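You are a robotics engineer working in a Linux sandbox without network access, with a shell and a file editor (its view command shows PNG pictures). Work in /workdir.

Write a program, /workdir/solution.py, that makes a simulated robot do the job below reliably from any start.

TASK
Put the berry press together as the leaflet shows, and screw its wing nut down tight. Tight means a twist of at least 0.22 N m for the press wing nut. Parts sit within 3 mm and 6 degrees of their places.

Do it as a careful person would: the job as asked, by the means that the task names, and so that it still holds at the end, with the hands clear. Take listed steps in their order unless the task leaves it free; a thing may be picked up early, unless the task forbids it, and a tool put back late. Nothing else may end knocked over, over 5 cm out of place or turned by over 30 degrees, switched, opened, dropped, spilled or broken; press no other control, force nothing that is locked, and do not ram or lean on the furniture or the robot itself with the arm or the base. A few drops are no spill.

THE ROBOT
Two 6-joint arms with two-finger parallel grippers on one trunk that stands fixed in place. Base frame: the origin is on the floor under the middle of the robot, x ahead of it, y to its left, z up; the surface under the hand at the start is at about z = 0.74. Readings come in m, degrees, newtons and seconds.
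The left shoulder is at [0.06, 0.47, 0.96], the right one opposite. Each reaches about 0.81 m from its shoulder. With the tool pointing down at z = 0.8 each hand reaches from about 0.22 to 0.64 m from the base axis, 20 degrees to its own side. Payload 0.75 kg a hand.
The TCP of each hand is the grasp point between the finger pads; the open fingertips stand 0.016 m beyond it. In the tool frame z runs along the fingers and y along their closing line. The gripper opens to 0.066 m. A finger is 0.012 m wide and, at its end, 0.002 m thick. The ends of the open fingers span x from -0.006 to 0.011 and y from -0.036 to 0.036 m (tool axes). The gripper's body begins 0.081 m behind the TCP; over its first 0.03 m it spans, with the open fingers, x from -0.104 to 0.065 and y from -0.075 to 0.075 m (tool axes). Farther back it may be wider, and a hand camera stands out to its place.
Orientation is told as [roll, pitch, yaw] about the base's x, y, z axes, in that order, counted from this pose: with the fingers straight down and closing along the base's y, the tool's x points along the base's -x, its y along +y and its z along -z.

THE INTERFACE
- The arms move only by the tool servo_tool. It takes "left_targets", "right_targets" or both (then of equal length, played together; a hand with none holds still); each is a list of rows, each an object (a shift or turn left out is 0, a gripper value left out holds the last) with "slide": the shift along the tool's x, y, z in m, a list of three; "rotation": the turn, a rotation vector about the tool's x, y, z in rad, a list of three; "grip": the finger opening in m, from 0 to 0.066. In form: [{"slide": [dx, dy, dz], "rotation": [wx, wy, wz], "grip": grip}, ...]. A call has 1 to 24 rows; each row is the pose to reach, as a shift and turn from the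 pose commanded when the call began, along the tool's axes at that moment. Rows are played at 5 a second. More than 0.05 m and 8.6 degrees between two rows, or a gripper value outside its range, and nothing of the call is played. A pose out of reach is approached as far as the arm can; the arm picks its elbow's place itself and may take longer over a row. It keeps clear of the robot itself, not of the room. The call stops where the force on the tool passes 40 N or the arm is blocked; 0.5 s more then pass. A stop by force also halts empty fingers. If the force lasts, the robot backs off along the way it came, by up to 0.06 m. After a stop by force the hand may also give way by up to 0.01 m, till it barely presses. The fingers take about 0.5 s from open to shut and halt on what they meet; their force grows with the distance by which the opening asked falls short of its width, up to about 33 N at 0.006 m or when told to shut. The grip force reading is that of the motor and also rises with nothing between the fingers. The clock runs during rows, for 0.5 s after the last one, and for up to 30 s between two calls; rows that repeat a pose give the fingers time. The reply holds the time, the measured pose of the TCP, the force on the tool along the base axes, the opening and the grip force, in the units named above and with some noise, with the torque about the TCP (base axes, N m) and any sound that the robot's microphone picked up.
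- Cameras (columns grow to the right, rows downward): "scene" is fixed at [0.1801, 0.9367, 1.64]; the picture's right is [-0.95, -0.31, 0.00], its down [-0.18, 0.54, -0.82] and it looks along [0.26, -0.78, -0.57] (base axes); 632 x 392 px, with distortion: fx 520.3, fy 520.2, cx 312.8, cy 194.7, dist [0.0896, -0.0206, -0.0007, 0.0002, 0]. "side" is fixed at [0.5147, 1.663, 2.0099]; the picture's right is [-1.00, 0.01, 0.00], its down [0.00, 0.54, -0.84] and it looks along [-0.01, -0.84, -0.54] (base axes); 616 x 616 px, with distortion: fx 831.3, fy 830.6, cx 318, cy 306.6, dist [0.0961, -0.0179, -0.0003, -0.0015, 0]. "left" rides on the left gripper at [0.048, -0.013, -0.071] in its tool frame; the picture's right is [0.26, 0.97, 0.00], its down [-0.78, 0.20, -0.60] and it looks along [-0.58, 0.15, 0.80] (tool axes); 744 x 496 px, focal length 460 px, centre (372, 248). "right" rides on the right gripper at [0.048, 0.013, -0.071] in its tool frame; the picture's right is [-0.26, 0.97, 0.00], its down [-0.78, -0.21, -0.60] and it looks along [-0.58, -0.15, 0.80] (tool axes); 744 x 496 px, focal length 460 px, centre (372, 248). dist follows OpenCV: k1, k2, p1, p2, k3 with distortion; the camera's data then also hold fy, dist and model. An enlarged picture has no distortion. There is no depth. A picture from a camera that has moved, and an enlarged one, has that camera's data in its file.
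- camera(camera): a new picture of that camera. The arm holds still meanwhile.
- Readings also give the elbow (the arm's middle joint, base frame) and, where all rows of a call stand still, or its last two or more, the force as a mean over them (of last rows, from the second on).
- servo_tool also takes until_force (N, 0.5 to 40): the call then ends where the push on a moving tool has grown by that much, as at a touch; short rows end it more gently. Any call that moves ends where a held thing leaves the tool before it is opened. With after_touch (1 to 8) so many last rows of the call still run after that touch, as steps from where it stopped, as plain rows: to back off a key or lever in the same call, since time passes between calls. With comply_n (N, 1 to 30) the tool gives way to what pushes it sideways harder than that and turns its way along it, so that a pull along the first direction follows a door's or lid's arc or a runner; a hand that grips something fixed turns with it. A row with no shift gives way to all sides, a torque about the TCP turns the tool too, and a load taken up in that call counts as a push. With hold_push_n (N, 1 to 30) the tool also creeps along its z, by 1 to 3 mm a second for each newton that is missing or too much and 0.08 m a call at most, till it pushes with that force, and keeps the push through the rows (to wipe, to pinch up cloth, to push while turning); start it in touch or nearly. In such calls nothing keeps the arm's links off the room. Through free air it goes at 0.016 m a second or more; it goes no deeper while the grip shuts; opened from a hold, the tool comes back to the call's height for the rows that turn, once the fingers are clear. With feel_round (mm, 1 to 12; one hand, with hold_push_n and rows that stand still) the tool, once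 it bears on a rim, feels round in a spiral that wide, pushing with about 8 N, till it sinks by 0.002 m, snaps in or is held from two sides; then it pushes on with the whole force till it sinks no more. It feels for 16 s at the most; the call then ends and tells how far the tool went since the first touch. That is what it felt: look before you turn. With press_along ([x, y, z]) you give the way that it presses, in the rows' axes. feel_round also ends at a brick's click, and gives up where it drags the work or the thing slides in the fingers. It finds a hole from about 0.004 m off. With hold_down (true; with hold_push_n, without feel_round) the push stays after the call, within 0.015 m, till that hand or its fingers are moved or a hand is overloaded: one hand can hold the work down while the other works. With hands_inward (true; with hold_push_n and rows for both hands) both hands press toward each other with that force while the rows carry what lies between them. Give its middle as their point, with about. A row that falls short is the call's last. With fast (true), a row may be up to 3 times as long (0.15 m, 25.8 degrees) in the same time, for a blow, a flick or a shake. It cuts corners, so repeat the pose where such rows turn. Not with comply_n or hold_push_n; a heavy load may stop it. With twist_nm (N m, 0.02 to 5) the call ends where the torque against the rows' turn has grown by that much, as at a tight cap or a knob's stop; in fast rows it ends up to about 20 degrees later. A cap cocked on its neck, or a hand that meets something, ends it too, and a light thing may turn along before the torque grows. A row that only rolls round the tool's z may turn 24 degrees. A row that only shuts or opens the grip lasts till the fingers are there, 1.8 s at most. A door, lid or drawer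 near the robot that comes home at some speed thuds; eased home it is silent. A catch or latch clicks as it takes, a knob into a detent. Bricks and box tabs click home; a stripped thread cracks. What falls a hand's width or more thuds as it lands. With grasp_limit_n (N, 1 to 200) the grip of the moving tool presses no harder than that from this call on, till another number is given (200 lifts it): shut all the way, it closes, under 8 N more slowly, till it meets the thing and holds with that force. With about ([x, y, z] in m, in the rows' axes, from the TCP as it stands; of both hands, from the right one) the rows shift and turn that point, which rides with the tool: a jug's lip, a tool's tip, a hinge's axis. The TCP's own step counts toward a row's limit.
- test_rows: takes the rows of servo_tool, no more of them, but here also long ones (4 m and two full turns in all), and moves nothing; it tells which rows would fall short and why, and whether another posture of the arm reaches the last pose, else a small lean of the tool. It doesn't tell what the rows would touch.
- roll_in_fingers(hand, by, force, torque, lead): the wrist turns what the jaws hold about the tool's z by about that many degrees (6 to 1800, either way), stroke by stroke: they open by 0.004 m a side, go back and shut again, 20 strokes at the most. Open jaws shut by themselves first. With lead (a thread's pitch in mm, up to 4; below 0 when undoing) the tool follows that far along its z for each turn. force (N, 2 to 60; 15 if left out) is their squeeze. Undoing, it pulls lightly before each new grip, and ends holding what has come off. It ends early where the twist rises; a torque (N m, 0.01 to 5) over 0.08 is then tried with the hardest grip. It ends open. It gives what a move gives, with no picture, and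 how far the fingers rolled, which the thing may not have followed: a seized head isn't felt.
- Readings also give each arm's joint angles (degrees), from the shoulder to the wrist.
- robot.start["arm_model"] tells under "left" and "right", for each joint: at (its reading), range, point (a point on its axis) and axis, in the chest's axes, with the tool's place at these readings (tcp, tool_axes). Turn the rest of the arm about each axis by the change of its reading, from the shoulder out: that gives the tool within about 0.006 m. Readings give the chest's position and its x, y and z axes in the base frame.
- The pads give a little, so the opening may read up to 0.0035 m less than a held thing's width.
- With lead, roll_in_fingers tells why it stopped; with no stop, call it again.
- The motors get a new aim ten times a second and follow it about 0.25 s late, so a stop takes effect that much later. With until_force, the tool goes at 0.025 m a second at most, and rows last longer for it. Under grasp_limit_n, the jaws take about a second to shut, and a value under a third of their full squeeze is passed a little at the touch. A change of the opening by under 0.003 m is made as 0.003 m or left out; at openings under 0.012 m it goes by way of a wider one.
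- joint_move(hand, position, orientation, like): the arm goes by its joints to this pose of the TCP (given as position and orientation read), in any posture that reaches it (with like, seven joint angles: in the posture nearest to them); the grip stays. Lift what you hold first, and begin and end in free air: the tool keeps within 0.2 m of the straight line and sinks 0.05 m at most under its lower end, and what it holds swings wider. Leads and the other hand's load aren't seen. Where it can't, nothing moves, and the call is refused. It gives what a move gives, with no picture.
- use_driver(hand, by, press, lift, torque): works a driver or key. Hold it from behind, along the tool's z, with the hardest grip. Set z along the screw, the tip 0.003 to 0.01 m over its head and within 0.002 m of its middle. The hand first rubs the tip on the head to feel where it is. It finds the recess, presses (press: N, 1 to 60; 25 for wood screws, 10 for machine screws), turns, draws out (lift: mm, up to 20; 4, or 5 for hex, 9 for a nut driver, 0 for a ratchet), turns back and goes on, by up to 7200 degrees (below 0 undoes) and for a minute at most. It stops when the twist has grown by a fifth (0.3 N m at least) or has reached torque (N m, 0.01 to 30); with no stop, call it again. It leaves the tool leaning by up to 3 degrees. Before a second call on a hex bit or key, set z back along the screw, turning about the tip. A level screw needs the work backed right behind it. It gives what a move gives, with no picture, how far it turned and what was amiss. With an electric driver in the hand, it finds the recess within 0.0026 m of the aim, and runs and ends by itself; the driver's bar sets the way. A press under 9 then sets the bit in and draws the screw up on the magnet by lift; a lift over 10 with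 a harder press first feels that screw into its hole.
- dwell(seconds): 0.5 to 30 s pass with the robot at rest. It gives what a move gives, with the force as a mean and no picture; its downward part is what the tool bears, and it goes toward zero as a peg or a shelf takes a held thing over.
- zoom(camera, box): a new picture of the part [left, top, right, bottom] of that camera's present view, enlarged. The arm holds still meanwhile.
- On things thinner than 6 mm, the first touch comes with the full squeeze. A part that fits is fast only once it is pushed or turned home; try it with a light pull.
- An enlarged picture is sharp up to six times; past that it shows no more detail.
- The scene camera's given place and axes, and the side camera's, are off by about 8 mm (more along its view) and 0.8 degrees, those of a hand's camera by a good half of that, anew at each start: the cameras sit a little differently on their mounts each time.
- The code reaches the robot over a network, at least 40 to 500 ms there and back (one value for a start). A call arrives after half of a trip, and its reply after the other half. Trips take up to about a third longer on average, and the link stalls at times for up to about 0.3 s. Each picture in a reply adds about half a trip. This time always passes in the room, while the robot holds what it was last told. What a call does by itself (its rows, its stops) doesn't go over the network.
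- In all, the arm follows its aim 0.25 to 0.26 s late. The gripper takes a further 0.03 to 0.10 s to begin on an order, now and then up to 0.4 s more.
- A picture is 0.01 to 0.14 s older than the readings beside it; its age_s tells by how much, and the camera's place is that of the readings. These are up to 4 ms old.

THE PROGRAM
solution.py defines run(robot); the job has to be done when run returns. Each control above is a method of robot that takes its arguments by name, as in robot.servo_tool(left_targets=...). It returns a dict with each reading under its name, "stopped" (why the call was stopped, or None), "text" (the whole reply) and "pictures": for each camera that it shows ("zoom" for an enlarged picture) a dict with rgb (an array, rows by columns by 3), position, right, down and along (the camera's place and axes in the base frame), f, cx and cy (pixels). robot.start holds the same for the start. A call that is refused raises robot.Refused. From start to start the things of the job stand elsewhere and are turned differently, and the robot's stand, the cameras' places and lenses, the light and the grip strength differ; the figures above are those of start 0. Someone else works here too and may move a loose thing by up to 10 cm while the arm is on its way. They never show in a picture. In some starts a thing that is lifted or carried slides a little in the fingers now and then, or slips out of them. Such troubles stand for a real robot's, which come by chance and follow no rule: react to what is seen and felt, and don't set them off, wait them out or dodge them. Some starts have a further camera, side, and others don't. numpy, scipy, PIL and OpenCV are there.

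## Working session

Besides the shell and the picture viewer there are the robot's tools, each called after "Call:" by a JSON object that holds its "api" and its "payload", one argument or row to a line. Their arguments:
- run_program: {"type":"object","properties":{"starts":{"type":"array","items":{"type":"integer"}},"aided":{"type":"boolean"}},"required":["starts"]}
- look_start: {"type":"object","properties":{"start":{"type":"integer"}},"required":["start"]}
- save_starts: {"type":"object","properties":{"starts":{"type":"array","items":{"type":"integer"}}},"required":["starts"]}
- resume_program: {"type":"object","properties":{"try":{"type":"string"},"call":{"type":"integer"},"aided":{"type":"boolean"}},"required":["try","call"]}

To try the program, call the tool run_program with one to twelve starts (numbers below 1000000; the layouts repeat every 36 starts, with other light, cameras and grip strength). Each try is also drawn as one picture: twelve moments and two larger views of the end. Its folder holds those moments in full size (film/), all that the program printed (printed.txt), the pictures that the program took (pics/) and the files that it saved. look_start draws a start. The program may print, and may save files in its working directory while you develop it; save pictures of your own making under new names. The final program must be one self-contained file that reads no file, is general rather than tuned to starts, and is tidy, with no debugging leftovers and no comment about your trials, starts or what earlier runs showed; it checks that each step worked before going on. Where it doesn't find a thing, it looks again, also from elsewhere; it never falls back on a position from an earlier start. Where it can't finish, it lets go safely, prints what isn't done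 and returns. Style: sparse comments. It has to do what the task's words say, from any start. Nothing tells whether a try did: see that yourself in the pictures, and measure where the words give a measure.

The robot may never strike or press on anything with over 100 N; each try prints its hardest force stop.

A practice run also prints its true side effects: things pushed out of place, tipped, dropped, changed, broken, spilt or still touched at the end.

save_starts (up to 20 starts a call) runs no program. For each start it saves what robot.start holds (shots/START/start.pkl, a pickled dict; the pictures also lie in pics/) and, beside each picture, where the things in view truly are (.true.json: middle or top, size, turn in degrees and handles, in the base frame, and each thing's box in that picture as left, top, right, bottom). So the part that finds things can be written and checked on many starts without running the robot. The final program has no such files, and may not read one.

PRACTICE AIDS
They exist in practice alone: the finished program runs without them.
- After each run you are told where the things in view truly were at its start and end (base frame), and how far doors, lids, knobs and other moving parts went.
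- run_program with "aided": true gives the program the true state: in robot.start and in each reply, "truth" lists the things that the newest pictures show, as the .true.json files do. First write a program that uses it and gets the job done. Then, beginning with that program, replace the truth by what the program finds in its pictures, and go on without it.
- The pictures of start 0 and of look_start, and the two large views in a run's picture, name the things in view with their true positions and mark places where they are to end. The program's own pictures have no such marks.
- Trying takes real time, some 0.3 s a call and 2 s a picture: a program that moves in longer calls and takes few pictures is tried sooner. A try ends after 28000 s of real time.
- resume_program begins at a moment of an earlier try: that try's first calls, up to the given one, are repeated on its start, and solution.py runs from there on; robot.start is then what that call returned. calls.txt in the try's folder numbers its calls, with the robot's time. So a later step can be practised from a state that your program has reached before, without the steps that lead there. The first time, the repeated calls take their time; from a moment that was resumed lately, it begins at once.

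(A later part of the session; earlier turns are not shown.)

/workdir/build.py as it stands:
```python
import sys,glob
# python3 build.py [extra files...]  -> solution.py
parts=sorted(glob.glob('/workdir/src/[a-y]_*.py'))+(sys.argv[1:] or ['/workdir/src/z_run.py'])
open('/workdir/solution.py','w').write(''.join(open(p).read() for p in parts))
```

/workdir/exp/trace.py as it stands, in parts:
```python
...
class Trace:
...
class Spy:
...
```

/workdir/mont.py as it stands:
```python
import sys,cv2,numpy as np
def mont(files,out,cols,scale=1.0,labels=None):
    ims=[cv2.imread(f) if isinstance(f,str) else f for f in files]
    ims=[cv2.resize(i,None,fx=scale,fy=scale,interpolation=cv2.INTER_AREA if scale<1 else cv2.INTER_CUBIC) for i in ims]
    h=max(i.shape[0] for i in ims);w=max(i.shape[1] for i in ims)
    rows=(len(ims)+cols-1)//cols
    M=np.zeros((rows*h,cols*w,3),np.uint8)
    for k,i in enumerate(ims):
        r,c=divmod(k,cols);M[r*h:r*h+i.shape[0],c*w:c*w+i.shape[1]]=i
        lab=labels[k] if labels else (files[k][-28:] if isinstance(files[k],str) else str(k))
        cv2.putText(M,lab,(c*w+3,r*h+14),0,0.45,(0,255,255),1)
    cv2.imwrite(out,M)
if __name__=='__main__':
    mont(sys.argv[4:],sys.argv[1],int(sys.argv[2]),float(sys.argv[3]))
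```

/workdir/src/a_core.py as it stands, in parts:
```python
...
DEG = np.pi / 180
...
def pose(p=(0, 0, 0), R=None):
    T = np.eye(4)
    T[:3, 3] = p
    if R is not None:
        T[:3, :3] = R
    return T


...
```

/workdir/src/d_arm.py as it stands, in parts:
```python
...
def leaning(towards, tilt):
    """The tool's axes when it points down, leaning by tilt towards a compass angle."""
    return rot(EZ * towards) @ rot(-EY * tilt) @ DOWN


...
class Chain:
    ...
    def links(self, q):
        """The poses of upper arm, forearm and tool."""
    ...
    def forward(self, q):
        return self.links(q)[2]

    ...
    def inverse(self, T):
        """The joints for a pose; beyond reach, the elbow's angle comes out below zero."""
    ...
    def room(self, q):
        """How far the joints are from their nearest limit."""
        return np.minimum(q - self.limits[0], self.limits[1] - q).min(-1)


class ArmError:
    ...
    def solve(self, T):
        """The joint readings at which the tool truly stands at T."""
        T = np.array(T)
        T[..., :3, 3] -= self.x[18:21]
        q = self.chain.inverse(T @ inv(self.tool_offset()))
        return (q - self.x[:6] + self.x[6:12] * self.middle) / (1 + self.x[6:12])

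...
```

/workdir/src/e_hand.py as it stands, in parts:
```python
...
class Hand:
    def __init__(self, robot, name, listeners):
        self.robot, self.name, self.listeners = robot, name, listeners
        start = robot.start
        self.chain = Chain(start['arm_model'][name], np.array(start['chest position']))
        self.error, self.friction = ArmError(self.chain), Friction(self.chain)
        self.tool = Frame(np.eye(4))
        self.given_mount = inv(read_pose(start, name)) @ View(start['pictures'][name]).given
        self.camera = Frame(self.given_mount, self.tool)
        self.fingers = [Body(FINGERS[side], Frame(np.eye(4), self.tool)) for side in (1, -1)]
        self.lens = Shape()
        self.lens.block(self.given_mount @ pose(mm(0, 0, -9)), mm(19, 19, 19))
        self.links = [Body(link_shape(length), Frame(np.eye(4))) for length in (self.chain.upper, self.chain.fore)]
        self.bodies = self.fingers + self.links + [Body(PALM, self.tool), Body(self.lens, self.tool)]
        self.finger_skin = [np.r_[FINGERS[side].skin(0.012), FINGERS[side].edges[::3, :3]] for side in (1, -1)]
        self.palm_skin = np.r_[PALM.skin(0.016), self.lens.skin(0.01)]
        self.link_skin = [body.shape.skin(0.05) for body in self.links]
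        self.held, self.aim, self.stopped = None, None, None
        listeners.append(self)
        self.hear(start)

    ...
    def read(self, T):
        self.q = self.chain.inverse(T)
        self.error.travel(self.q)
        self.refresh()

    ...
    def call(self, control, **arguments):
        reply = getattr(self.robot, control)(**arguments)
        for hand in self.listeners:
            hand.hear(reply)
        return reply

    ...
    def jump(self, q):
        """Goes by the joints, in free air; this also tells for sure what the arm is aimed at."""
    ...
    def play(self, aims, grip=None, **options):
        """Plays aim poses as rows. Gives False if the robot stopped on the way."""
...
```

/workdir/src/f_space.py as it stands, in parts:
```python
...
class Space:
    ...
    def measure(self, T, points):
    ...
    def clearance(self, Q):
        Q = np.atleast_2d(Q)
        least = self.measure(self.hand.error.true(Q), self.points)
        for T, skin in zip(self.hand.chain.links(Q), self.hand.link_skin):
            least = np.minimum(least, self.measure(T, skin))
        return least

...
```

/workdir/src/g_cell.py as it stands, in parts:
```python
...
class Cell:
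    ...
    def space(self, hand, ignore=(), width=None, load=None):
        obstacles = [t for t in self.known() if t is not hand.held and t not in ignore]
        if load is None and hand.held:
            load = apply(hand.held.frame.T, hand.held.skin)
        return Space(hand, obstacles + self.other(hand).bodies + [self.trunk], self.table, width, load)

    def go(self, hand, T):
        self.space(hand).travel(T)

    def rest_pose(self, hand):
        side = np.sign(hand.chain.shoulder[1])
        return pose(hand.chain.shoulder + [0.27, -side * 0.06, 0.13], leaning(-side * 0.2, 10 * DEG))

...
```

Call:
{"api": "run_program", "payload": {
  "starts": [0],
  "aided": true
}}

```text
start 0: the program crashed; ended at 1 s after 1 calls; force stops 0; side effects: none; picture: runs/009_start0/film.png
truly, at the start (base frame, m): press stave middle [0.502, 0.284, 0.803], turned -90.0 degrees; press stave middle [0.502, 0.22, 0.803], turned -90.0 degrees; press stave middle [0.502, 0.156, 0.803], turned -90.0 degrees; press stave middle [0.55, 0.284, 0.803], turned -90.0 degrees; press stave middle [0.55, 0.22, 0.803], turned -90.0 degrees; press stave middle [0.55, 0.156, 0.803], turned -90.0 degrees; press stave middle [0.598, 0.284, 0.803], turned -90.0 degrees; press stave middle [0.598, 0.22, 0.803], turned -90.0 degrees; press stave middle [0.598, 0.156, 0.803], turned -90.0 degrees; drain grid middle [0.641, -0.251, 0.75], turned -78.0 degrees; basket hoop middle [0.449, -0.254, 0.758], turned -88.0 degrees; pressing plate middle [0.497, -0.409, 0.783], turned -74.0 degrees; pressing block middle [0.632, -0.366, 0.756], turned -81.0 degrees; thrust collar middle [0.597, -0.468, 0.745], turned -83.0 degrees; press wing nut middle [0.724, -0.395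, 0.758], turned -124.0 degrees
truly, at the end (base frame, m): press stave middle [0.502, 0.284, 0.803], turned -90.0 degrees; press stave middle [0.502, 0.22, 0.803], turned -90.0 degrees; press stave middle [0.502, 0.156, 0.803], turned -90.0 degrees; press stave middle [0.55, 0.284, 0.803], turned -90.0 degrees; press stave middle [0.55, 0.22, 0.803], turned -90.0 degrees; press stave middle [0.55, 0.156, 0.803], turned -90.0 degrees; press stave middle [0.598, 0.284, 0.803], turned -90.0 degrees; press stave middle [0.598, 0.22, 0.803], turned -90.0 degrees; press stave middle [0.598, 0.156, 0.803], turned -90.0 degrees; drain grid middle [0.641, -0.251, 0.75], turned -78.0 degrees; basket hoop middle [0.449, -0.254, 0.758], turned -88.0 degrees; pressing plate middle [0.497, -0.409, 0.783], turned -74.0 degrees; pressing block middle [0.632, -0.366, 0.756], turned -81.0 degrees; thrust collar middle [0.597, -0.468, 0.745], turned -83.0 degrees; press wing nut middle [0.724, -0.395, 0.758], turned -124.0 degrees
Traceback (most recent call last):
  File "solution.py", line 1393, in run
    cell.survey()
    ~~~~~~~~~~~^^
  File "solution.py", line 1297, in survey
    self.go(hand, self.rest_pose(hand))
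    ~~~~~~~^^^^^^^^^^^^^^^^^^^^^^^^^^^^
  File "solution.py", line 1164, in go
    self.space(hand).travel(T)
    ~~~~~~~~~~~~~~~~~~~~~~~^^^
  File "solution.py", line 1078, in travel
    for q in self.route(hand.error.solve(T)):
             ~~~~~~~~~~^^^^^^^^^^^^^^^^^^^^^
  File "solution.py", line 1074, in route
    raise Trouble('no free way for the %s arm' % self.hand.name)
<run_path>.Trouble: no free way for the left arm
```

```bash
cd /workdir; cat > tmp/t.py <<'E'
exec(open('dev.py').read())
class R:
    def __init__(s,st): s.start=st
st=pickle.load(open(f'shots/0/start.pkl','rb'))
c=Cell(R(st))
for h in c.hands:
    sp=c.space(h); T=c.rest_pose(h); q=h.error.solve(T)
    print(h.q/DEG,q/DEG,h.chain.room(q)/DEG,sp.clearance(np.array([h.q,q])), h.chain.limits/DEG)
    for T,skin in zip(h.chain.links(np.array([h.q,q])),h.link_skin): print(sp.measure(T,skin))
E
python3 tmp/t.py
```

```text
[46.0003 13.4776 70.6324  0.0218 97.4454 45.7922] [-12.6821 -10.7314  95.7304   0.2132  85.0032  -1.2229] 40.955905087121714 [-0.0148 -0.013 ] [[-174.9994  -92.7888   14.     -175.0337   10.     -175.0444]
 [ 175.0006   81.2112  166.8008  174.9663  125.9591  174.9556]]
[-0.0148 -0.013 ]
[0.04 0.04]
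[ 61.0483  33.0306  41.4855   0.0363 106.6496  60.7531] [ 12.6822 -10.7416  95.7239  -0.2132  85.0199   1.2229] 40.94573180871035 [-0.0248 -0.013 ] [[-174.9896  -92.8058   14.     -175.0431   10.     -174.9564]
 [ 175.0104   81.1942  166.8122  174.9569  125.9657  175.0436]]
[-0.0248 -0.013 ]
[0.04 0.04]
```

```bash
cd /workdir; python3 - <<'E'
s=open('/workdir/src/e_hand.py').read()
s=s.replace('''        self.link_skin = [body.shape.skin(0.05) for body in self.links]
''','''        upper, fore = (body.shape.skin(0.05) for body in self.links)
        self.link_skin = [upper[upper[:, 2] > 0.15], fore]
''')
open('/workdir/src/e_hand.py','w').write(s)
E
python3 build.py exp/trace.py exp/e1.py
```

```text
(no output)
```

Call:
{"api": "run_program", "payload": {
  "starts": [0],
  "aided": true
}}

```text
start 0: the program ran to its end; ended at 335 s after 128 calls; force stops 0; side effects: none; picture: runs/010_start0/film.png
truly, at the start (base frame, m): press stave middle [0.502, 0.284, 0.803], turned -90.0 degrees; press stave middle [0.502, 0.22, 0.803], turned -90.0 degrees; press stave middle [0.502, 0.156, 0.803], turned -90.0 degrees; press stave middle [0.55, 0.284, 0.803], turned -90.0 degrees; press stave middle [0.55, 0.22, 0.803], turned -90.0 degrees; press stave middle [0.55, 0.156, 0.803], turned -90.0 degrees; press stave middle [0.598, 0.284, 0.803], turned -90.0 degrees; press stave middle [0.598, 0.22, 0.803], turned -90.0 degrees; press stave middle [0.598, 0.156, 0.803], turned -90.0 degrees; drain grid middle [0.641, -0.251, 0.75], turned -78.0 degrees; basket hoop middle [0.449, -0.254, 0.758], turned -88.0 degrees; pressing plate middle [0.497, -0.409, 0.783], turned -74.0 degrees; pressing block middle [0.632, -0.366, 0.756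], turned -81.0 degrees; thrust collar middle [0.597, -0.468, 0.745], turned -83.0 degrees; press wing nut middle [0.724, -0.395, 0.758], turned -124.0 degrees
truly, at the end (base frame, m): press stave middle [0.502, 0.284, 0.803], turned -90.0 degrees; press stave middle [0.502, 0.22, 0.803], turned -90.0 degrees; press stave middle [0.502, 0.156, 0.803], turned -90.0 degrees; press stave middle [0.55, 0.284, 0.803], turned -90.0 degrees; press stave middle [0.55, 0.22, 0.803], turned -90.0 degrees; press stave middle [0.55, 0.156, 0.803], turned -90.0 degrees; press stave middle [0.598, 0.284, 0.803], turned -90.0 degrees; press stave middle [0.598, 0.22, 0.803], turned -90.0 degrees; press stave middle [0.598, 0.156, 0.803], turned -90.0 degrees; drain grid middle [0.641, -0.251, 0.75], turned -78.0 degrees; basket hoop middle [0.449, -0.254, 0.758], turned -88.0 degrees; pressing plate middle [0.497, -0.409, 0.783], turned -74.0 degrees; pressing block middle [0.632, -0.366, 0.756], turned -81.0 degrees; thrust collar middle [0.597, -0.468, 0.745], turned -83.0 degrees; press wing nut middle [0.724, -0.395, 0.758], turned -124.0 degrees
```

```bash
cd /workdir; cat > last.sh <<'E'
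#!/bin/bash
ls -d /workdir/runs/* | tail -1
E
chmod +x last.sh; cat $(./last.sh)/trace.txt | cut -c1-230
```

```text
[9 20s]    try base 0.89(208) [525. -61. 740.]
[9 20s]    try base 0.69(198) [520. -62. 740.]
[9 20s]    try base 0.60(178) [526. -76. 740.]
[9 20s]    try base 0.64(185) [521. -70. 740.]
[9 20s] see#1 search sc/base:0.90(207) > scene(-1.1 1.3 -9.3 | -0.2 -0.2 -0.0) base(0.1 -1.2 -0.0 | 0.0 -0.0 0.0) 0.1s
[10 20s] see#2 survey sc/base:0.87(170) > scene(4.1 -1.4 -0.6 | -0.1 -0.1 0.2) 0.1s
[11 20s] see#3 survey sc/base:0.91(288) > scene(0.9 -1.5 1.4 | -0.1 -0.0 -0.0) 0.0s
[12 20s] see#4 survey si/base:0.85(947) > side(-2.2 -7.1 10.5 | 0.1 0.2 -0.0) 0.2s
[13 20s] see#5 survey si/base:0.88(1348) > side(-4.7 -1.4 0.1 | -0.0 0.1 -0.1) 0.1s
[16 44s] see#6 train le/base:0.87(1082) > left(-7.2 -3.2 0.9 | 1.9 0.1 -4.5) 0.2s
[19 52s] see#7 train le/base:0.90(1058) > left(0.2 1.0 2.2 | -0.8 1.0 0.4) 0.1s
[21 58s] see#8 train le/base:0.90(1115) > left(-0.8 0.1 -0.2 | -0.1 -0.1 0.1) 0.1s
[26 76s] see#9 train ri/base:0.84(1021) > right(11.2 1.1 -6.0 | 0.7 1.6 -2.9) 0.2s
[29 86s] see#10 train ri/base:0.83(1055) > right(1.6 -2.1 1.1 | -0.1 -0.4 0.2) 0.2s
[32 94s] see#11 train ri/base:0.85(1134) > right(-1.1 -0.3 -1.7 | 0.2 -0.1 -0.3) 0.1s
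[35 105s]    try rack 0.86(843) [547. 208. 740.]
[35 105s]    try rack 0.64(753) [546. 144. 740.]
[35 105s]    try rack 0.87(843) [547. 208. 740.]
[35 105s]    try rack 0.40(262) [472.  65. 740.]
[35 105s] see#12 search sc/base:0.95(151) sc/rack:0.86(843) > scene(0.1 -0.7 -0.8 | -0.0 -0.0 0.0) rack(-0.2 0.3 -0.0 | -0.0 -0.0 -0.0) 0.2s
[36 105s]    try drain grid 0.24(99) [ 626. -405.  740.]
[36 105s]    try drain grid 0.00(0) [ 635. -265.  740.]
[36 105s]    try drain grid 0.00(0) [ 555. -115.  740.]
[36 105s]    try drain grid 0.19(22) [ 590. -466.  740.]
[36 105s]    try basket hoop 0.00(0) [548. -88. 740.]
[36 105s]    try basket hoop 0.00(0) [ 538. -105.  740.]
[36 105s]    try basket hoop 0.00(0) [ 648. -190.  740.]
[36 105s]    try basket hoop 0.00(0) [540. -88. 740.]
[36 105s]    try pressing plate 0.00(0) [568. -85. 740.]
[36 105s]    try pressing plate 0.22(24) [ 570. -246.  740.]
[36 105s]    try pressing plate 0.21(47) [ 589. -300.  740.]
[36 105s]    try pressing plate 0.00(0) [ 490. -418.  740.]
[36 105s]    try pressing block 0.94(60) [ 625. -379.  740.]
[36 105s]    try pressing block 1.00(3) [ 573. -447.  740.]
[36 105s]    try pressing block 0.19(5) [ 613. -258.  740.]
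[36 105s]    try pressing block 0.00(0) [ 543. -473.  740.]
[36 105s] see#13 search sc/base:0.96(256) sc/rack:1.00(5) sc/block:0.94(60) > scene(0.1 0.7 0.1 | 0.0 -0.0 -0.0) pressing block(0.0 -0.1 -0.0 | -0.0 0.0 -0.0) 0.1s
[36 105s]    try thrust collar 0.00(0) [ 640. -415.  740.]
[36 105s]    try thrust collar 0.00(0) [540. -40. 740.]
[36 105s]    try thrust collar 0.00(4) [ 620. -295.  740.]
[36 105s]    try thrust collar 0.00(0) [ 585. -468.  740.]
[36 105s]    try wing nut 1.00(1) [ 581. -472.  740.]
[36 105s]    try wing nut 0.00(0) [ 585. -473.  740.]
[36 105s]    try wing nut 0.00(0) [ 595. -242.  740.]
[36 105s]    try wing nut 0.23(2) [ 623. -277.  740.]
[36 105s] see#14 search FAILED >  0.2s
[37 105s]    try drain grid 0.12(23) [ 621. -398.  740.]
[37 105s]    try drain grid 0.30(142) [ 841. -252.  740.]
[37 105s]    try drain grid 0.00(0) [ 635. -265.  740.]
[37 105s]    try drain grid 0.00(0) [ 555. -115.  740.]
[37 105s]    try basket hoop 0.00(0) [ 648. -190.  740.]
[37 105s]    try basket hoop 0.00(0) [ 630. -195.  740.]
[37 105s]    try basket hoop 0.24(341) [ 851. -325.  740.]
[37 105s]    try basket hoop 0.24(188) [ 651. -349.  740.]
[37 105s]    try pressing plate 0.00(0) [ 548. -105.  740.]
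[37 105s]    try pressing plate 0.00(0) [ 585. -185.  740.]
[37 105s]    try pressing plate 0.00(0) [ 628. -152.  740.]
[37 105s]    try pressing plate 0.34(25) [ 563. -235.  740.]
[37 105s]    try thrust collar 0.00(0) [ 643. -415.  740.]
[37 105s]    try thrust collar 0.33(65) [ 813. -112.  740.]
[37 105s]    try thrust collar 0.38(57) [ 882. -290.  740.]
[37 105s]    try thrust collar 0.00(4) [ 620. -295.  740.]
[37 105s]    try wing nut 0.86(73) [ 717. -408.  740.]
[37 105s]    try wing nut 0.62(61) [ 716. -408.  740.]
[37 105s]    try wing nut 0.87(73) [ 716. -408.  740.]
[37 105s]    try wing nut 0.37(67) [ 875. -290.  740.]
[37 105s] see#15 search sc/base:0.96(161) sc/g nut:0.86(73) > scene(-0.2 0.0 0.2 | -0.0 0.0 0.0) wing nut(0.0 0.0 0.0 | 0.0 0.0 0.1) 0.1s
[38 105s]    try drain grid 0.00(0) [ 515. -528.  740.]
[38 105s]    try drain grid 0.20(21) [ 620. -398.  740.]
[38 105s]    try drain grid 0.00(0) [ 635. -265.  740.]
[38 105s]    try drain grid 0.11(4) [ 595. -270.  740.]
[38 105s]    try basket hoop 0.25(178) [ 651. -348.  740.]
[38 105s]    try basket hoop 0.15(199) [ 645. -425.  740.]
[38 105s]    try basket hoop 0.00(0) [ 470. -392.  740.]
[38 105s]    try basket hoop 0.00(0) [ 465. -408.  740.]
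[38 105s]    try pressing plate 0.00(0) [ 490. -423.  740.]
[38 105s]    try pressing plate 0.31(25) [ 566. -243.  740.]
[38 105s]    try pressing plate 0.37(19) [ 562. -225.  740.]
[38 105s]    try pressing plate 0.29(52) [ 589. -301.  740.]
[38 105s]    try thrust collar 1.00(3) [ 589. -480.  740.]
[38 105s]    try thrust collar 0.00(0) [ 520. -545.  740.]
[38 105s]    try thrust collar 1.00(5) [ 641. -413.  740.]
[38 105s]    try thrust collar 0.00(0) [ 598. -235.  740.]
[38 105s] see#16 search FAILED >  0.1s
[39 105s]    try drain grid 0.00(0) [ 515. -528.  740.]
[39 105s]    try drain grid 0.00(0) [ 635. -265.  740.]
[39 105s]    try drain grid 0.13(20) [ 620. -398.  740.]
[39 105s]    try drain grid 0.07(7) [ 594. -273.  740.]
[39 105s]    try basket hoop 0.22(204) [ 652. -349.  740.]
[39 105s]    try basket hoop 0.26(62) [ 580. -391.  740.]
[39 105s]    try basket hoop 0.17(167) [ 652. -322.  740.]
[39 105s]    try basket hoop 0.00(0) [ 638. -220.  740.]
[39 105s]    try pressing plate 0.00(0) [ 490. -420.  740.]
[39 105s]    try pressing plate 0.26(54) [ 589. -301.  740.]
[39 105s]    try pressing plate 0.31(185) [ 831. -329.  740.]
[39 105s]    try pressing plate 0.20(131) [ 653. -341.  740.]
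[39 105s]    try thrust collar 1.00(3) [ 589. -480.  740.]
[39 105s]    try thrust collar 0.00(0) [ 520. -545.  740.]
[39 105s]    try thrust collar 1.00(6) [ 641. -413.  740.]
[39 105s]    try thrust collar 0.04(5) [ 619. -296.  740.]
[39 105s] see#17 search FAILED >  0.1s
[40 105s]    try drain grid 0.00(0) [530. -30. 740.]
[40 105s]    try drain grid 0.00(0) [ 552. -112.  740.]
[40 105s]    try drain grid 1.00(1) [442.  94. 740.]
[40 105s]    try drain grid 0.00(0) [578. -92. 740.]
[40 105s]    try basket hoop 0.00(0) [550. -88. 740.]
[40 105s]    try basket hoop 0.00(0) [ 538. -105.  740.]
[40 105s]    try basket hoop 0.00(0) [548. -88. 740.]
[40 105s]    try basket hoop 0.00(0) [550. -88. 740.]
[40 105s]    try pressing plate 0.00(0) [570. -88. 740.]
[40 105s]    try pressing plate 0.28(93) [567.  -3. 740.]
[40 105s]    try pressing plate 0.00(0) [568. -75. 740.]
[40 105s]    try pressing plate 0.20(58) [582. 112. 740.]
[40 105s]    try thrust collar 0.00(0) [540. -40. 740.]
[40 105s]    try thrust collar 0.23(36) [611.  23. 740.]
[40 105s]    try thrust collar 0.00(0) [335. -28. 740.]
[40 105s]    try thrust collar 0.00(0) [ 612. -100.  740.]
[41 105s]    try drain grid 0.00(0) [530. -30. 740.]
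[41 105s]    try drain grid 0.23(135) [ 852. -124.  740.]
[41 105s]    try drain grid 0.00(0) [ 588. -218.  740.]
[41 105s]    try drain grid 0.00(0) [ 555. -115.  740.]
[41 105s]    try basket hoop 0.00(0) [545. -88. 740.]
[41 105s]    try basket hoop 0.00(0) [ 538. -105.  740.]
[41 105s]    try basket hoop 0.00(0) [548. -90. 740.]
[41 105s]    try basket hoop 0.00(0) [548. -88. 740.]
[41 105s]    try pressing plate 0.00(0) [ 548. -105.  740.]
[41 105s]    try pressing plate 0.00(0) [570. -88. 740.]
[41 105s]    try pressing plate 0.21(172) [838. -68. 740.]
[41 105s]    try pressing plate 0.27(61) [582. 111. 740.]
[41 105s]    try thrust collar 0.41(57) [ 813. -111.  740.]
[41 105s]    try thrust collar 0.00(0) [540. -40. 740.]
[41 105s]    try thrust collar 0.23(33) [607.  24. 740.]
[41 105s]    try thrust collar 0.00(0) [573. -60. 740.]
[42 105s]    try drain grid 0.00(0) [443.  95. 740.]
[42 105s]    try drain grid 0.27(57) [591. 260. 740.]
[42 105s]    try drain grid 0.00(0) [540. 198. 740.]
[42 105s]    try drain grid 0.18(28) [526. 259. 740.]
[42 105s]    try basket hoop 0.28(88) [561. 209. 740.]
[42 105s]    try basket hoop 0.21(47) [465.  88. 740.]
[42 105s]    try basket hoop 0.25(137) [545. 204. 740.]
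[42 105s]    try basket hoop 0.17(137) [549. 210. 740.]
[42 105s]    try pressing plate 0.36(79) [547. 263. 740.]
[42 105s]    try pressing plate 0.34(126) [525. 259. 740.]
[42 105s]    try pressing plate 0.21(102) [583. 262. 740.]
[42 105s]    try pressing plate 0.21(79) [524. 162. 740.]
[42 105s]    try thrust collar 0.25(1) [425. 121. 740.]
[42 105s]    try thrust collar 0.40(19) [498. 136. 740.]
[42 105s]    try thrust collar 0.41(5) [597. 172. 740.]
[42 105s]    try thrust collar 0.19(14) [500. 203. 740.]
[43 105s]    try drain grid 0.22(29) [526. 259. 740.]
[43 105s]    try drain grid 0.40(9) [589. 148. 740.]
[43 105s]    try drain grid 0.14(16) [536. 114. 740.]
[43 105s]    try drain grid 0.00(0) [540. 200. 740.]
[43 105s]    try basket hoop 0.23(81) [563. 210. 740.]
[43 105s]    try basket hoop 0.26(95) [551. 191. 740.]
[43 105s]    try basket hoop 0.22(117) [569.  97. 740.]
[43 105s]    try basket hoop 0.26(145) [554. 233. 740.]
[43 105s]    try pressing plate 0.30(136) [523. 263. 740.]
[43 105s]    try pressing plate 0.24(99) [585. 259. 740.]
[43 105s]    try pressing plate 0.21(53) [582. 111. 740.]
[43 105s]    try pressing plate 0.28(141) [500. 262. 740.]
[43 105s]    try thrust collar 0.38(24) [610.  23. 740.]
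[43 105s]    try thrust collar 0.35(18) [498. 135. 740.]
[43 105s]    try thrust collar 0.27(19) [498. 205. 740.]
[43 105s]    try thrust collar 0.41(5) [597. 172. 740.]
[44 105s]    try drain grid 0.30(56) [594. 262. 740.]
[44 105s]    try drain grid 0.45(28) [553. 261. 740.]
[44 105s]    try drain grid 0.15(35) [602. 258. 740.]
[44 105s]    try drain grid 0.16(84) [594. 282. 740.]
[44 105s]    try basket hoop 0.22(162) [571. 243. 740.]
[44 105s]    try basket hoop 0.18(149) [537. 260. 740.]
[44 105s]    try basket hoop 0.14(200) [609. 237. 740.]
[44 105s]    try basket hoop 0.18(198) [593. 239. 740.]
[44 105s]    try pressing plate 0.37(70) [548. 263. 740.]
[44 105s]    try pressing plate 0.33(102) [583. 262. 740.]
[44 105s]    try pressing plate 0.26(82) [596. 259. 740.]
[44 105s]    try pressing plate 0.26(105) [563. 273. 740.]
[44 105s]    try thrust collar 0.29(38) [602. 286. 740.]
[44 105s]    try thrust collar 0.19(20) [602. 274. 740.]
[44 105s]    try thrust collar 0.39(13) [554. 262. 740.]
[44 105s]    try thrust collar 0.31(38) [554. 287. 740.]
[45 105s]    try drain grid 0.95(173) [ 635. -264.  740.]
[45 105s]    try drain grid 0.00(0) [ 525. -120.  740.]
[45 105s]    try drain grid 0.29(147) [ 627. -212.  740.]
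[45 105s]    try drain grid 0.00(0) [530. -67. 740.]
[45 105s] see#18 search si/base:0.88(1304) si/rack:1.00(61) si/ grid:0.95(173) > side(-0.5 0.8 0.2 | 0.0 0.0 -0.0) drain grid(0.0 -0.0 -0.0 | 0.0 -0.0 0.0) 0.2s
[45 105s]    try basket hoop 0.83(554) [ 443. -266.  740.]
[45 105s]    try basket hoop 0.71(528) [ 443. -266.  740.]
[45 105s]    try basket hoop 0.71(529) [ 443. -266.  740.]
[45 105s]    try basket hoop 0.75(519) [ 443. -266.  740.]
[45 105s] see#19 search si/base:0.89(1304) si/rack:1.00(61) si/ hoop:0.83(554) > side(-0.1 0.2 0.1 | 0.0 0.0 -0.0) basket hoop(-0.0 -0.0 -0.0 | -0.0 0.0 0.0) 0.2s
[45 105s]    try pressing plate 0.86(200) [ 490. -422.  740.]
[45 105s]    try pressing plate 0.13(57) [ 534. -102.  740.]
[45 105s]    try pressing plate 0.38(101) [505. -87. 740.]
[45 105s]    try pressing plate 0.16(190) [ 443. -268.  740.]
[45 105s] see#20 search si/base:0.88(1304) si/rack:1.00(61) si/plate:0.86(200) > side(-0.1 0.1 0.0 | 0.0 0.0 -0.0) pressing plate(0.0 -0.0 -0.0 | 0.0 -0.0 0.0) 0.2s
[45 105s]    try thrust collar 0.57(28) [ 633. -278.  740.]
[45 105s]    try thrust collar 0.28(74) [ 602. -271.  740.]
[45 105s]    try thrust collar 0.00(0) [ 515. -185.  740.]
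[45 105s]    try thrust collar 0.00(0) [ 627. -420.  740.]
[45 105s] see#21 search si/base:0.88(1304) si/rack:1.00(61) si/ollar:0.58(29) > side(-0.0 0.1 0.0 | 0.0 0.0 -0.0) thrust collar(-0.2 0.0 0.0 | -0.0 -0.0 -0.0) 0.1s
[45 105s] survey real 156.8870632648468
[45 105s] base [525.29 -62.5  740.  ] -0.38547071934488314 rack xyz [ 19.8 270.4  -0.1] yaw -180.0 tilt 0.0
[45 105s] drain grid xyz [ 110.7 -201.2   -0. ] yaw 0.4 tilt 0.1 true [ 111. -201.] -78.0
[45 105s] basket hoop xyz [ -80.9 -203.8   -0. ] yaw 91.6 tilt 0.1 true [ -81. -204.] -88.0
[45 105s] pressing plate xyz [ -32.5 -359.7   -0. ] yaw 0.4 tilt 0.0 true [ -33. -359.] -74.0
[45 105s] pressing block xyz [ 101.9 -315.5   -0. ] yaw 0.4 tilt 0.0 true [ 102. -316.] -81.0
[45 105s] thrust collar xyz [ 108.8 -215.2    0. ] yaw 0.4 tilt 0.0 true [  67. -418.] -83.0
[45 105s] wing nut xyz [ 193.5 -344.4    0. ] yaw 55.8 tilt 0.0 true [ 194. -345.] -124.0
[45 105s] left mount (0.7 0.3 2.2 | 0.3 -0.3 0.4) x [ 0.5   0.07  0.11 -3.03  1.25 -1.62] [ 4.08 -7.61  3.56]
[47 176s] go miss (-1.5 1.2 -0.7 | -0.1 0.0 -0.1)
[48 178s]   glide miss (-0.1 0.1 -1.3 | -0.1 -0.0 0.1)
[49 180s]   glide miss (-0.8 0.0 -1.8 | 0.0 -0.1 0.0)
[50 181s]   glide miss (-1.9 0.5 -1.8 | -0.1 -0.4 -0.0)
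[51 181s] see#22 run le/base:0.84(1110) > left(0.2 -0.1 0.1 | 0.0 -0.1 -0.1) 0.1s
[52 184s]   step [0, 0, -0.01] (-0.8 -0.8 -0.1 | 0.2 -0.2 -0.3)
[53 185s]   step [0.003, 0, 0] (1.1 1.2 0.5 | 0.0 0.3 0.1)
[54 187s]   step [0, -0.002, 0] (1.3 -0.2 -0.3 | -0.1 0.4 0.3)
[55 189s]   step [0, 0, 0.001] (-0.0 0.5 -0.9 | -0.4 -0.1 0.3)
[56 190s]   step [0, 0, -0.001] (0.6 -0.4 -0.4 | -0.0 0.2 0.2)
[57 193s]   step [-0.02, 0, 0.01] (-2.8 -0.9 -4.4 | -0.0 -0.4 0.1)
[58 193s] see#23 run le/base:0.83(1080) > left(0.0 0.0 -0.0 | 0.0 -0.0 -0.0) 0.1s
[60 199s] go miss (0.3 -1.2 2.1 | 0.3 0.1 0.1)
[61 201s]   glide miss (0.2 0.9 -1.4 | -0.1 -0.0 0.1)
[62 203s]   glide miss (1.5 -0.0 0.4 | 0.2 0.2 -0.1)
[63 204s]   glide miss (-1.3 1.0 -2.4 | -0.1 -0.2 -0.0)
[64 204s] see#24 run le/base:0.90(1169) > left(-0.1 -0.2 -0.1 | -0.1 -0.0 0.0) 0.1s
[65 207s]   step [0, 0, -0.01] (0.8 0.6 0.9 | -0.0 -0.0 -0.1)
[66 208s]   step [0.003, 0, 0] (1.4 -0.3 4.6 | 0.2 0.2 -0.2)
[67 210s]   step [0, -0.002, 0] (-0.3 -0.8 1.0 | 0.0 0.1 0.2)
[68 212s]   step [0, 0, 0.001] (0.3 -0.0 -2.7 | -0.2 -0.0 0.1)
[69 213s]   step [0, 0, -0.001] (0.6 -0.6 -3.7 | 0.0 0.2 0.2)
[70 216s]   step [-0.02, 0, 0.01] (0.1 -1.3 -1.3 | 0.1 0.2 0.2)
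[71 216s] see#25 run le/base:0.91(1196) > left(0.2 -0.1 0.0 | -0.0 0.0 -0.0) 0.1s
[72 221s] go miss (-1.4 0.8 0.7 | -0.0 -0.3 -0.2)
[73 223s]   glide miss (-1.6 0.4 -0.3 | -0.2 -0.3 0.1)
[74 225s]   glide miss (-1.2 0.2 -0.2 | -0.1 -0.1 -0.2)
[75 226s]   glide miss (0.2 -0.8 1.1 | 0.3 -0.0 0.3)
[76 226s] see#26 run le/base:0.86(1025) le/rack:0.88(167) > left(-0.0 0.0 0.2 | -0.0 0.0 -0.1) 0.1s
[77 229s]   step [0, 0, -0.01] (0.3 0.6 1.2 | -0.1 -0.2 0.3)
[78 231s]   step [0.003, 0, 0] (0.2 0.1 1.2 | 0.1 -0.0 0.1)
[79 232s]   step [0, -0.002, 0] (0.7 0.2 1.4 | -0.0 -0.2 0.1)
[80 234s]   step [0, 0, 0.001] (1.4 1.3 0.3 | -0.3 0.2 -0.0)
[81 236s]   step [0, 0, -0.001] (-2.9 -0.3 -3.4 | -0.1 -0.1 -0.1)
[82 238s]   step [-0.02, 0, 0.01] (0.4 0.8 -1.2 | -0.4 0.1 -0.2)
[83 238s] see#27 run le/base:0.85(1053) le/rack:0.91(135) > left(0.1 0.0 -0.0 | -0.0 -0.0 -0.0) 0.1s
[83 238s] friction [[ 0.01 -0.03  0.06 -0.09  0.46  0.09]
 [ 0.    2.63  1.8   0.    0.    0.  ]
 [ 0.31  0.73  0.1   0.3   0.1   0.19]]
[86 252s] right mount (-2.5 2.8 6.6 | -0.1 0.8 -0.3) x [ 0.27  0.41  0.07 -2.12  0.32 -1.02] [-7.36 -7.28  4.53]
[88 258s] go miss (-1.6 -0.9 -2.5 | 0.3 -0.5 -0.1)
[89 260s]   glide miss (-1.6 -1.1 -2.0 | 0.3 -0.2 0.0)
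[90 262s]   glide miss (4.0 1.6 0.4 | -0.3 0.3 0.2)
[91 263s]   glide miss (0.5 -0.2 0.3 | 0.1 0.0 0.1)
[92 263s] see#28 run ri/base:0.83(1096) ri/rack:0.84(610) > right(0.3 -0.5 0.6 | -0.1 -0.1 -0.1) 0.2s
[93 266s]   step [0, 0, -0.01] (0.2 0.4 0.1 | -0.2 -0.0 -0.2)
[94 268s]   step [0.003, 0, 0] (-1.0 -2.1 0.1 | 0.3 -0.1 0.1)
[95 269s]   step [0, -0.002, 0] (-0.4 -1.2 -0.5 | 0.1 -0.3 0.1)
[96 271s]   step [0, 0, 0.001] (1.2 0.5 0.5 | 0.1 0.4 0.1)
[97 273s]   step [0, 0, -0.001] (-1.6 0.6 -0.1 | -0.1 -0.0 -0.1)
[98 275s]   step [-0.02, 0, 0.01] (0.2 1.7 0.2 | -0.1 -0.0 -0.1)
[99 275s] see#29 run ri/base:0.83(1087) ri/rack:0.85(672) > right(0.1 0.0 -0.0 | -0.0 -0.0 0.0) 0.2s
[101 282s] go miss (-0.6 -1.0 0.9 | -0.0 -0.1 0.1)
[102 284s]   glide miss (-0.5 -0.2 -0.8 | 0.2 -0.0 -0.2)
[103 285s]   glide miss (0.7 -0.4 0.3 | 0.3 0.1 -0.2)
[104 287s]   glide miss (-1.5 -0.0 -0.5 | 0.1 -0.3 0.0)
[105 287s] see#30 run ri/base:0.89(950) ri/rack:0.84(24) > right(-0.3 -0.2 0.5 | 0.0 -0.0 0.0) 0.2s
[106 289s]   step [0, 0, -0.01] (2.4 -0.7 1.7 | 0.3 0.4 -0.1)
[107 291s]   step [0.003, 0, 0] (-1.3 -1.1 -0.1 | 0.1 -0.2 -0.0)
[108 293s]   step [0, -0.002, 0] (-0.1 2.2 -1.4 | -0.1 -0.3 0.0)
[109 294s]   step [0, 0, 0.001] (-1.2 -0.6 -2.1 | -0.2 -0.2 -0.2)
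[110 296s]   step [0, 0, -0.001] (-2.2 -0.3 -1.7 | -0.1 -0.4 -0.2)
[111 298s]   step [-0.02, 0, 0.01] (0.4 1.2 -0.9 | -0.0 -0.1 0.1)
[112 298s] see#31 run ri/base:0.87(1016) ri/rack:0.76(32) > right(-0.1 0.1 0.1 | 0.0 -0.0 0.0) 0.1s
[114 306s] go miss (-0.4 -0.7 0.3 | 0.2 -0.1 -0.0)
[115 307s]   glide miss (0.3 1.2 1.5 | -0.1 -0.1 -0.2)
[116 309s]   glide miss (0.9 -1.1 2.2 | 0.3 0.1 -0.4)
[117 311s]   glide miss (-1.6 0.2 -1.3 | -0.2 -0.2 0.2)
[118 311s] see#32 run ri/base:0.88(1105) ri/rack:0.70(42) > right(0.1 0.0 0.0 | -0.0 0.0 -0.1) 0.1s
[119 313s]   step [0, 0, -0.01] (-2.3 -0.6 -4.5 | -0.3 -0.4 0.0)
[120 315s]   step [0.003, 0, 0] (1.3 -0.0 2.0 | -0.1 -0.1 -0.4)
[121 317s]   step [0, -0.002, 0] (-3.1 0.2 -7.8 | -0.4 -0.1 0.5)
[122 318s]   step [0, 0, 0.001] (-1.0 1.0 -1.1 | -0.3 -0.1 0.1)
[123 320s]   step [0, 0, -0.001] (1.6 -0.9 4.2 | 0.3 0.0 -0.2)
[124 323s]   step [-0.02, 0, 0.01] (-1.2 0.8 -1.0 | -0.4 -0.2 -0.1)
[125 323s] see#33 run ri/base:0.88(1127) ri/rack:0.79(46) > right(-0.0 0.1 0.0 | 0.0 -0.0 -0.0) 0.1s
[125 323s] friction [[-0.03  0.29 -0.15  0.04  0.19  0.03]
 [ 0.    2.6   1.85  0.    0.    0.  ]
 [ 0.27  0.65  0.13  0.18  0.18  0.1 ]]
```

```bash
cd /workdir
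cat > exp/e2.py <<'E'

def run(robot):
    robot = Spy(robot)
    cell = Cell(robot)
    h = cell.right
    log = []
    h.jump(h.q)
    T = pose([0.5, -0.12, 1.0], leaning(40 * DEG, 35 * DEG))
    cell.go(h, T)
    q0 = h.chain.inverse(h.aim)
    def rec(tag): log.append((tag, Trace.t, h.chain.inverse(h.aim), h.q.copy(), h.force.copy()))
    def to(d, tag, rows=2):
        h.play([h.chain.forward(q0 + d * DEG * np.ones(6))] * rows); rec(tag)
    rec('start')
    for d in list(np.arange(0.2, 2.01, 0.2)) + list(np.arange(1.8, -2.01, -0.2)) + list(np.arange(-1.8, 0.01, 0.2)):
        to(d, 'sweep')
    for d in (2, 2, 2, 0, 0, 0, -2, -2, -2, -1.3, -1.3, 1, 1, 0.3, 0.3):
        to(d, 'step')
    for k in range(3):
        h.call('dwell', seconds=5); rec('dwell')
    for a, b in ((0.3, 2.5), (2.5, -1), (-1, 1)):
        h.play([h.chain.forward(q0 + d * DEG * np.ones(6)) for d in np.linspace(a, b, 12)]); rec('ramp')
        to(b, 'hold')
    h.jump(q0); rec('jump')
    for d in (0, 1.5, 1.5, -1.5, -1.5, 0): to(d, 'after')
    pickle.dump((log, q0), open('log.pkl', 'wb'))
E
python3 build.py exp/trace.py exp/e2.py
```

```text
(no output)
```

Call:
{"api": "run_program", "payload": {
  "starts": [0]
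}}

```text
start 0: the program ran to its end; ended at 105 s after 74 calls; force stops 0; side effects: none; picture: runs/011_start0/film.png
truly, at the start (base frame, m): press stave middle [0.502, 0.284, 0.803], turned -90.0 degrees; press stave middle [0.502, 0.22, 0.803], turned -90.0 degrees; press stave middle [0.502, 0.156, 0.803], turned -90.0 degrees; press stave middle [0.55, 0.284, 0.803], turned -90.0 degrees; press stave middle [0.55, 0.22, 0.803], turned -90.0 degrees; press stave middle [0.55, 0.156, 0.803], turned -90.0 degrees; press stave middle [0.598, 0.284, 0.803], turned -90.0 degrees; press stave middle [0.598, 0.22, 0.803], turned -90.0 degrees; press stave middle [0.598, 0.156, 0.803], turned -90.0 degrees; drain grid middle [0.641, -0.251, 0.75], turned -78.0 degrees; basket hoop middle [0.449, -0.254, 0.758], turned -88.0 degrees; pressing plate middle [0.497, -0.409, 0.783], turned -74.0 degrees; pressing block middle [0.632, -0.366, 0.756], turned -81.0 degrees; thrust collar middle [0.597, -0.468, 0.745], turned -83.0 degrees; press wing nut middle [0.724, -0.395, 0.758], turned -124.0 degrees
truly, at the end (base frame, m): press stave middle [0.502, 0.284, 0.803], turned -90.0 degrees; press stave middle [0.502, 0.22, 0.803], turned -90.0 degrees; press stave middle [0.502, 0.156, 0.803], turned -90.0 degrees; press stave middle [0.55, 0.284, 0.803], turned -90.0 degrees; press stave middle [0.55, 0.22, 0.803], turned -90.0 degrees; press stave middle [0.55, 0.156, 0.803], turned -90.0 degrees; press stave middle [0.598, 0.284, 0.803], turned -90.0 degrees; press stave middle [0.598, 0.22, 0.803], turned -90.0 degrees; press stave middle [0.598, 0.156, 0.803], turned -90.0 degrees; drain grid middle [0.641, -0.251, 0.75],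 turned -78.0 degrees; basket hoop middle [0.449, -0.254, 0.758], turned -88.0 degrees; pressing plate middle [0.497, -0.409, 0.783], turned -74.0 degrees; pressing block middle [0.632, -0.366, 0.756], turned -81.0 degrees; thrust collar middle [0.597, -0.468, 0.745], turned -83.0 degrees; press wing nut middle [0.724, -0.395, 0.758], turned -124.0 degrees; leaflet middle [0.899, -0.227, 0.873], turned -91.0 degrees
```

```bash
cd /workdir; cat > tmp/t.py <<'E'
import pickle,sys,numpy as np
np.set_printoptions(precision=2,suppress=True,linewidth=170,floatmode='fixed',sign=' ')
log,q0=pickle.load(open(sys.argv[1]+'/log.pkl','rb'))
D=np.pi/180
print(q0/D)
for tag,t,a,q,f in log: print(f'{tag:6s}{t:6.1f} {(a-q0)[0]/D:5.2f}',(q-q0)/D)
E
python3 tmp/t.py $(./last.sh)
```

```text
[38.12 29.20 70.92  1.57 43.35 -2.68]
start    7.3  0.00 [-0.00  1.17  0.94 -0.02 -0.05  0.00]
sweep    8.4  0.20 [-0.04  1.17  0.91  0.28 -0.02 -0.08]
sweep    9.4  0.40 [ 0.30  1.11  1.03 -0.17  0.11  0.69]
sweep   10.5  0.60 [ 0.29  1.13  1.01  0.76  0.82  0.51]
sweep   11.6  0.80 [ 0.39  1.18  1.10  0.96  0.78  0.63]
sweep   12.7  1.00 [ 0.67  1.52  1.19  0.87  1.25  0.77]
sweep   13.7  1.20 [ 1.00  1.64  1.53  0.89  1.28  1.20]
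sweep   14.8  1.40 [ 1.18  1.86  1.67  0.96  1.61  1.41]
sweep   15.9  1.60 [ 1.22  2.14  1.63  1.69  1.75  1.53]
sweep   16.9  1.80 [ 1.41  2.22  1.99  2.12  1.90  1.58]
sweep   18.0  2.00 [ 1.75  2.56  1.97  1.89  2.36  2.06]
sweep   19.1  1.80 [ 1.80  2.57  1.98  2.07  2.05  1.70]
sweep   20.2  1.60 [ 1.79  2.54  2.07  1.38  1.81  1.64]
sweep   21.3  1.40 [ 1.63  2.54  2.05  1.78  1.85  1.23]
sweep   22.3  1.20 [ 1.54  2.55  1.82  1.21  1.77  1.46]
sweep   23.4  1.00 [ 1.30  2.48  1.80  0.96  1.48  1.07]
sweep   24.6  0.80 [ 1.13  2.51  1.60  0.82  1.14  0.85]
sweep   25.6  0.60 [ 0.89  2.40  1.46  0.87  1.00  0.61]
sweep   26.7  0.40 [ 0.47  2.23  1.33  0.72  0.62  0.10]
sweep   27.8  0.20 [ 0.50  2.05  1.17  0.17  0.24  0.36]
sweep   28.9  0.00 [ 0.18  1.77  0.99  0.40 -0.09 -0.17]
sweep   29.9 -0.20 [ 0.15  1.75  0.42 -0.34  0.37 -0.05]
sweep   31.1 -0.40 [-0.12  1.50  0.38 -0.38  0.06 -0.24]
sweep   32.2 -0.60 [-0.43  1.44  0.11 -0.13 -0.10 -0.91]
sweep   33.3 -0.80 [-0.45  1.33 -0.29 -1.03 -0.05 -0.75]
sweep   34.4 -1.00 [-0.71  0.93 -0.31 -1.17 -0.55 -0.82]
sweep   35.5 -1.20 [-0.90  0.75 -0.29 -1.06 -0.99 -1.19]
sweep   36.6 -1.40 [-1.05  0.54 -0.47 -1.30 -1.12 -1.28]
sweep   37.7 -1.60 [-1.44  0.39 -0.75 -1.92 -1.26 -1.49]
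sweep   38.8 -1.80 [-1.47  0.19 -0.98 -1.88 -1.33 -1.58]
sweep   39.8 -2.00 [-1.87 -0.07 -1.24 -1.77 -1.75 -2.22]
sweep   40.9 -1.80 [-1.89 -0.17 -1.22 -1.37 -1.73 -2.23]
sweep   42.0 -1.60 [-1.89 -0.20 -1.17 -1.45 -1.44 -2.03]
sweep   43.0 -1.40 [-1.79 -0.20 -0.78 -1.34 -1.70 -1.74]
sweep   44.1 -1.20 [-1.44 -0.19 -0.86 -1.54 -1.22 -1.10]
sweep   45.2 -1.00 [-1.20 -0.22 -0.72 -1.16 -0.97 -0.74]
sweep   46.3 -0.80 [-1.16 -0.16 -0.68 -0.69 -0.56 -0.92]
sweep   47.3 -0.60 [-0.97 -0.19 -0.13 -0.38 -0.75 -0.92]
sweep   48.4 -0.40 [-0.73 -0.01 -0.16 -0.39 -0.21 -0.59]
sweep   49.5 -0.20 [-0.49  0.33 -0.09 -0.47  0.10 -0.11]
sweep   50.6  0.00 [-0.35  0.48  0.10 -0.04  0.47  0.09]
step    51.9  2.00 [ 1.74  2.41  2.16  1.90  2.23  1.86]
step    53.0  2.00 [ 1.74  2.41  2.22  1.90  2.17  1.87]
step    54.1  2.00 [ 1.77  2.42  2.20  1.88  2.28  1.91]
step    55.3  0.00 [ 0.34  1.77  1.16 -0.05  0.22  0.29]
step    56.4  0.00 [ 0.29  1.76  1.05  0.07  0.25  0.08]
step    57.5  0.00 [ 0.27  1.72  1.06  0.09  0.18  0.06]
step    58.7 -2.00 [-1.63 -0.19 -1.05 -2.25 -1.61 -1.38]
step    59.8 -2.00 [-1.61 -0.27 -0.98 -2.26 -1.70 -1.35]
step    61.0 -2.00 [-1.62 -0.32 -0.95 -2.24 -1.78 -1.37]
step    62.0 -1.30 [-1.39 -0.28 -1.04 -2.05 -1.08 -0.91]
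step    63.1 -1.30 [-1.37 -0.31 -0.97 -2.06 -1.12 -0.89]
step    64.4  1.00 [ 0.87  1.49  1.09  0.66  1.18  0.83]
step    65.5  1.00 [ 0.89  1.52  1.07  0.65  1.27  0.86]
step    66.6  0.30 [ 0.60  1.51  1.06  0.65  0.60  0.26]
step    67.6  0.30 [ 0.62  1.50  1.03  0.48  0.63  0.41]
dwell   73.3  0.30 [ 0.55  1.45  1.08  0.55  0.44  0.30]
dwell   79.0  0.30 [ 0.53  1.47  0.96  0.57  0.54  0.27]
dwell   84.7  0.30 [ 0.50  1.42  1.00  0.51  0.45  0.36]
ramp    87.7  2.50 [ 2.12  2.90  2.83  2.76  2.32  2.07]
hold    88.8  2.50 [ 2.14  3.00  2.74  2.74  2.41  2.10]
ramp    91.9 -1.00 [-0.61  0.97 -0.02 -1.30 -0.67 -0.49]
hold    93.0 -1.00 [-0.66  0.91 -0.12 -1.17 -0.61 -0.70]
ramp    96.1  1.00 [ 0.80  1.43  1.28  0.80  0.86  0.75]
hold    97.2  1.00 [ 0.74  1.49  1.30  0.91  0.97  0.71]
jump    98.1  0.00 [ 0.35  1.44  1.02 -0.07  0.39  0.49]
after   99.1  0.00 [ 0.33  1.48  0.89 -0.20  0.48  0.57]
after  100.2  1.50 [ 1.36  1.84  1.66  1.18  1.64  1.32]
after  101.3  1.50 [ 1.37  1.87  1.67  1.18  1.71  1.33]
after  102.5 -1.50 [-1.38  0.27 -0.43 -1.36 -1.21 -1.39]
after  103.6 -1.50 [-1.38  0.28 -0.54 -1.36 -1.11 -1.39]
after  104.7  0.00 [-0.19  0.37  0.27 -0.15  0.01 -0.11]
```

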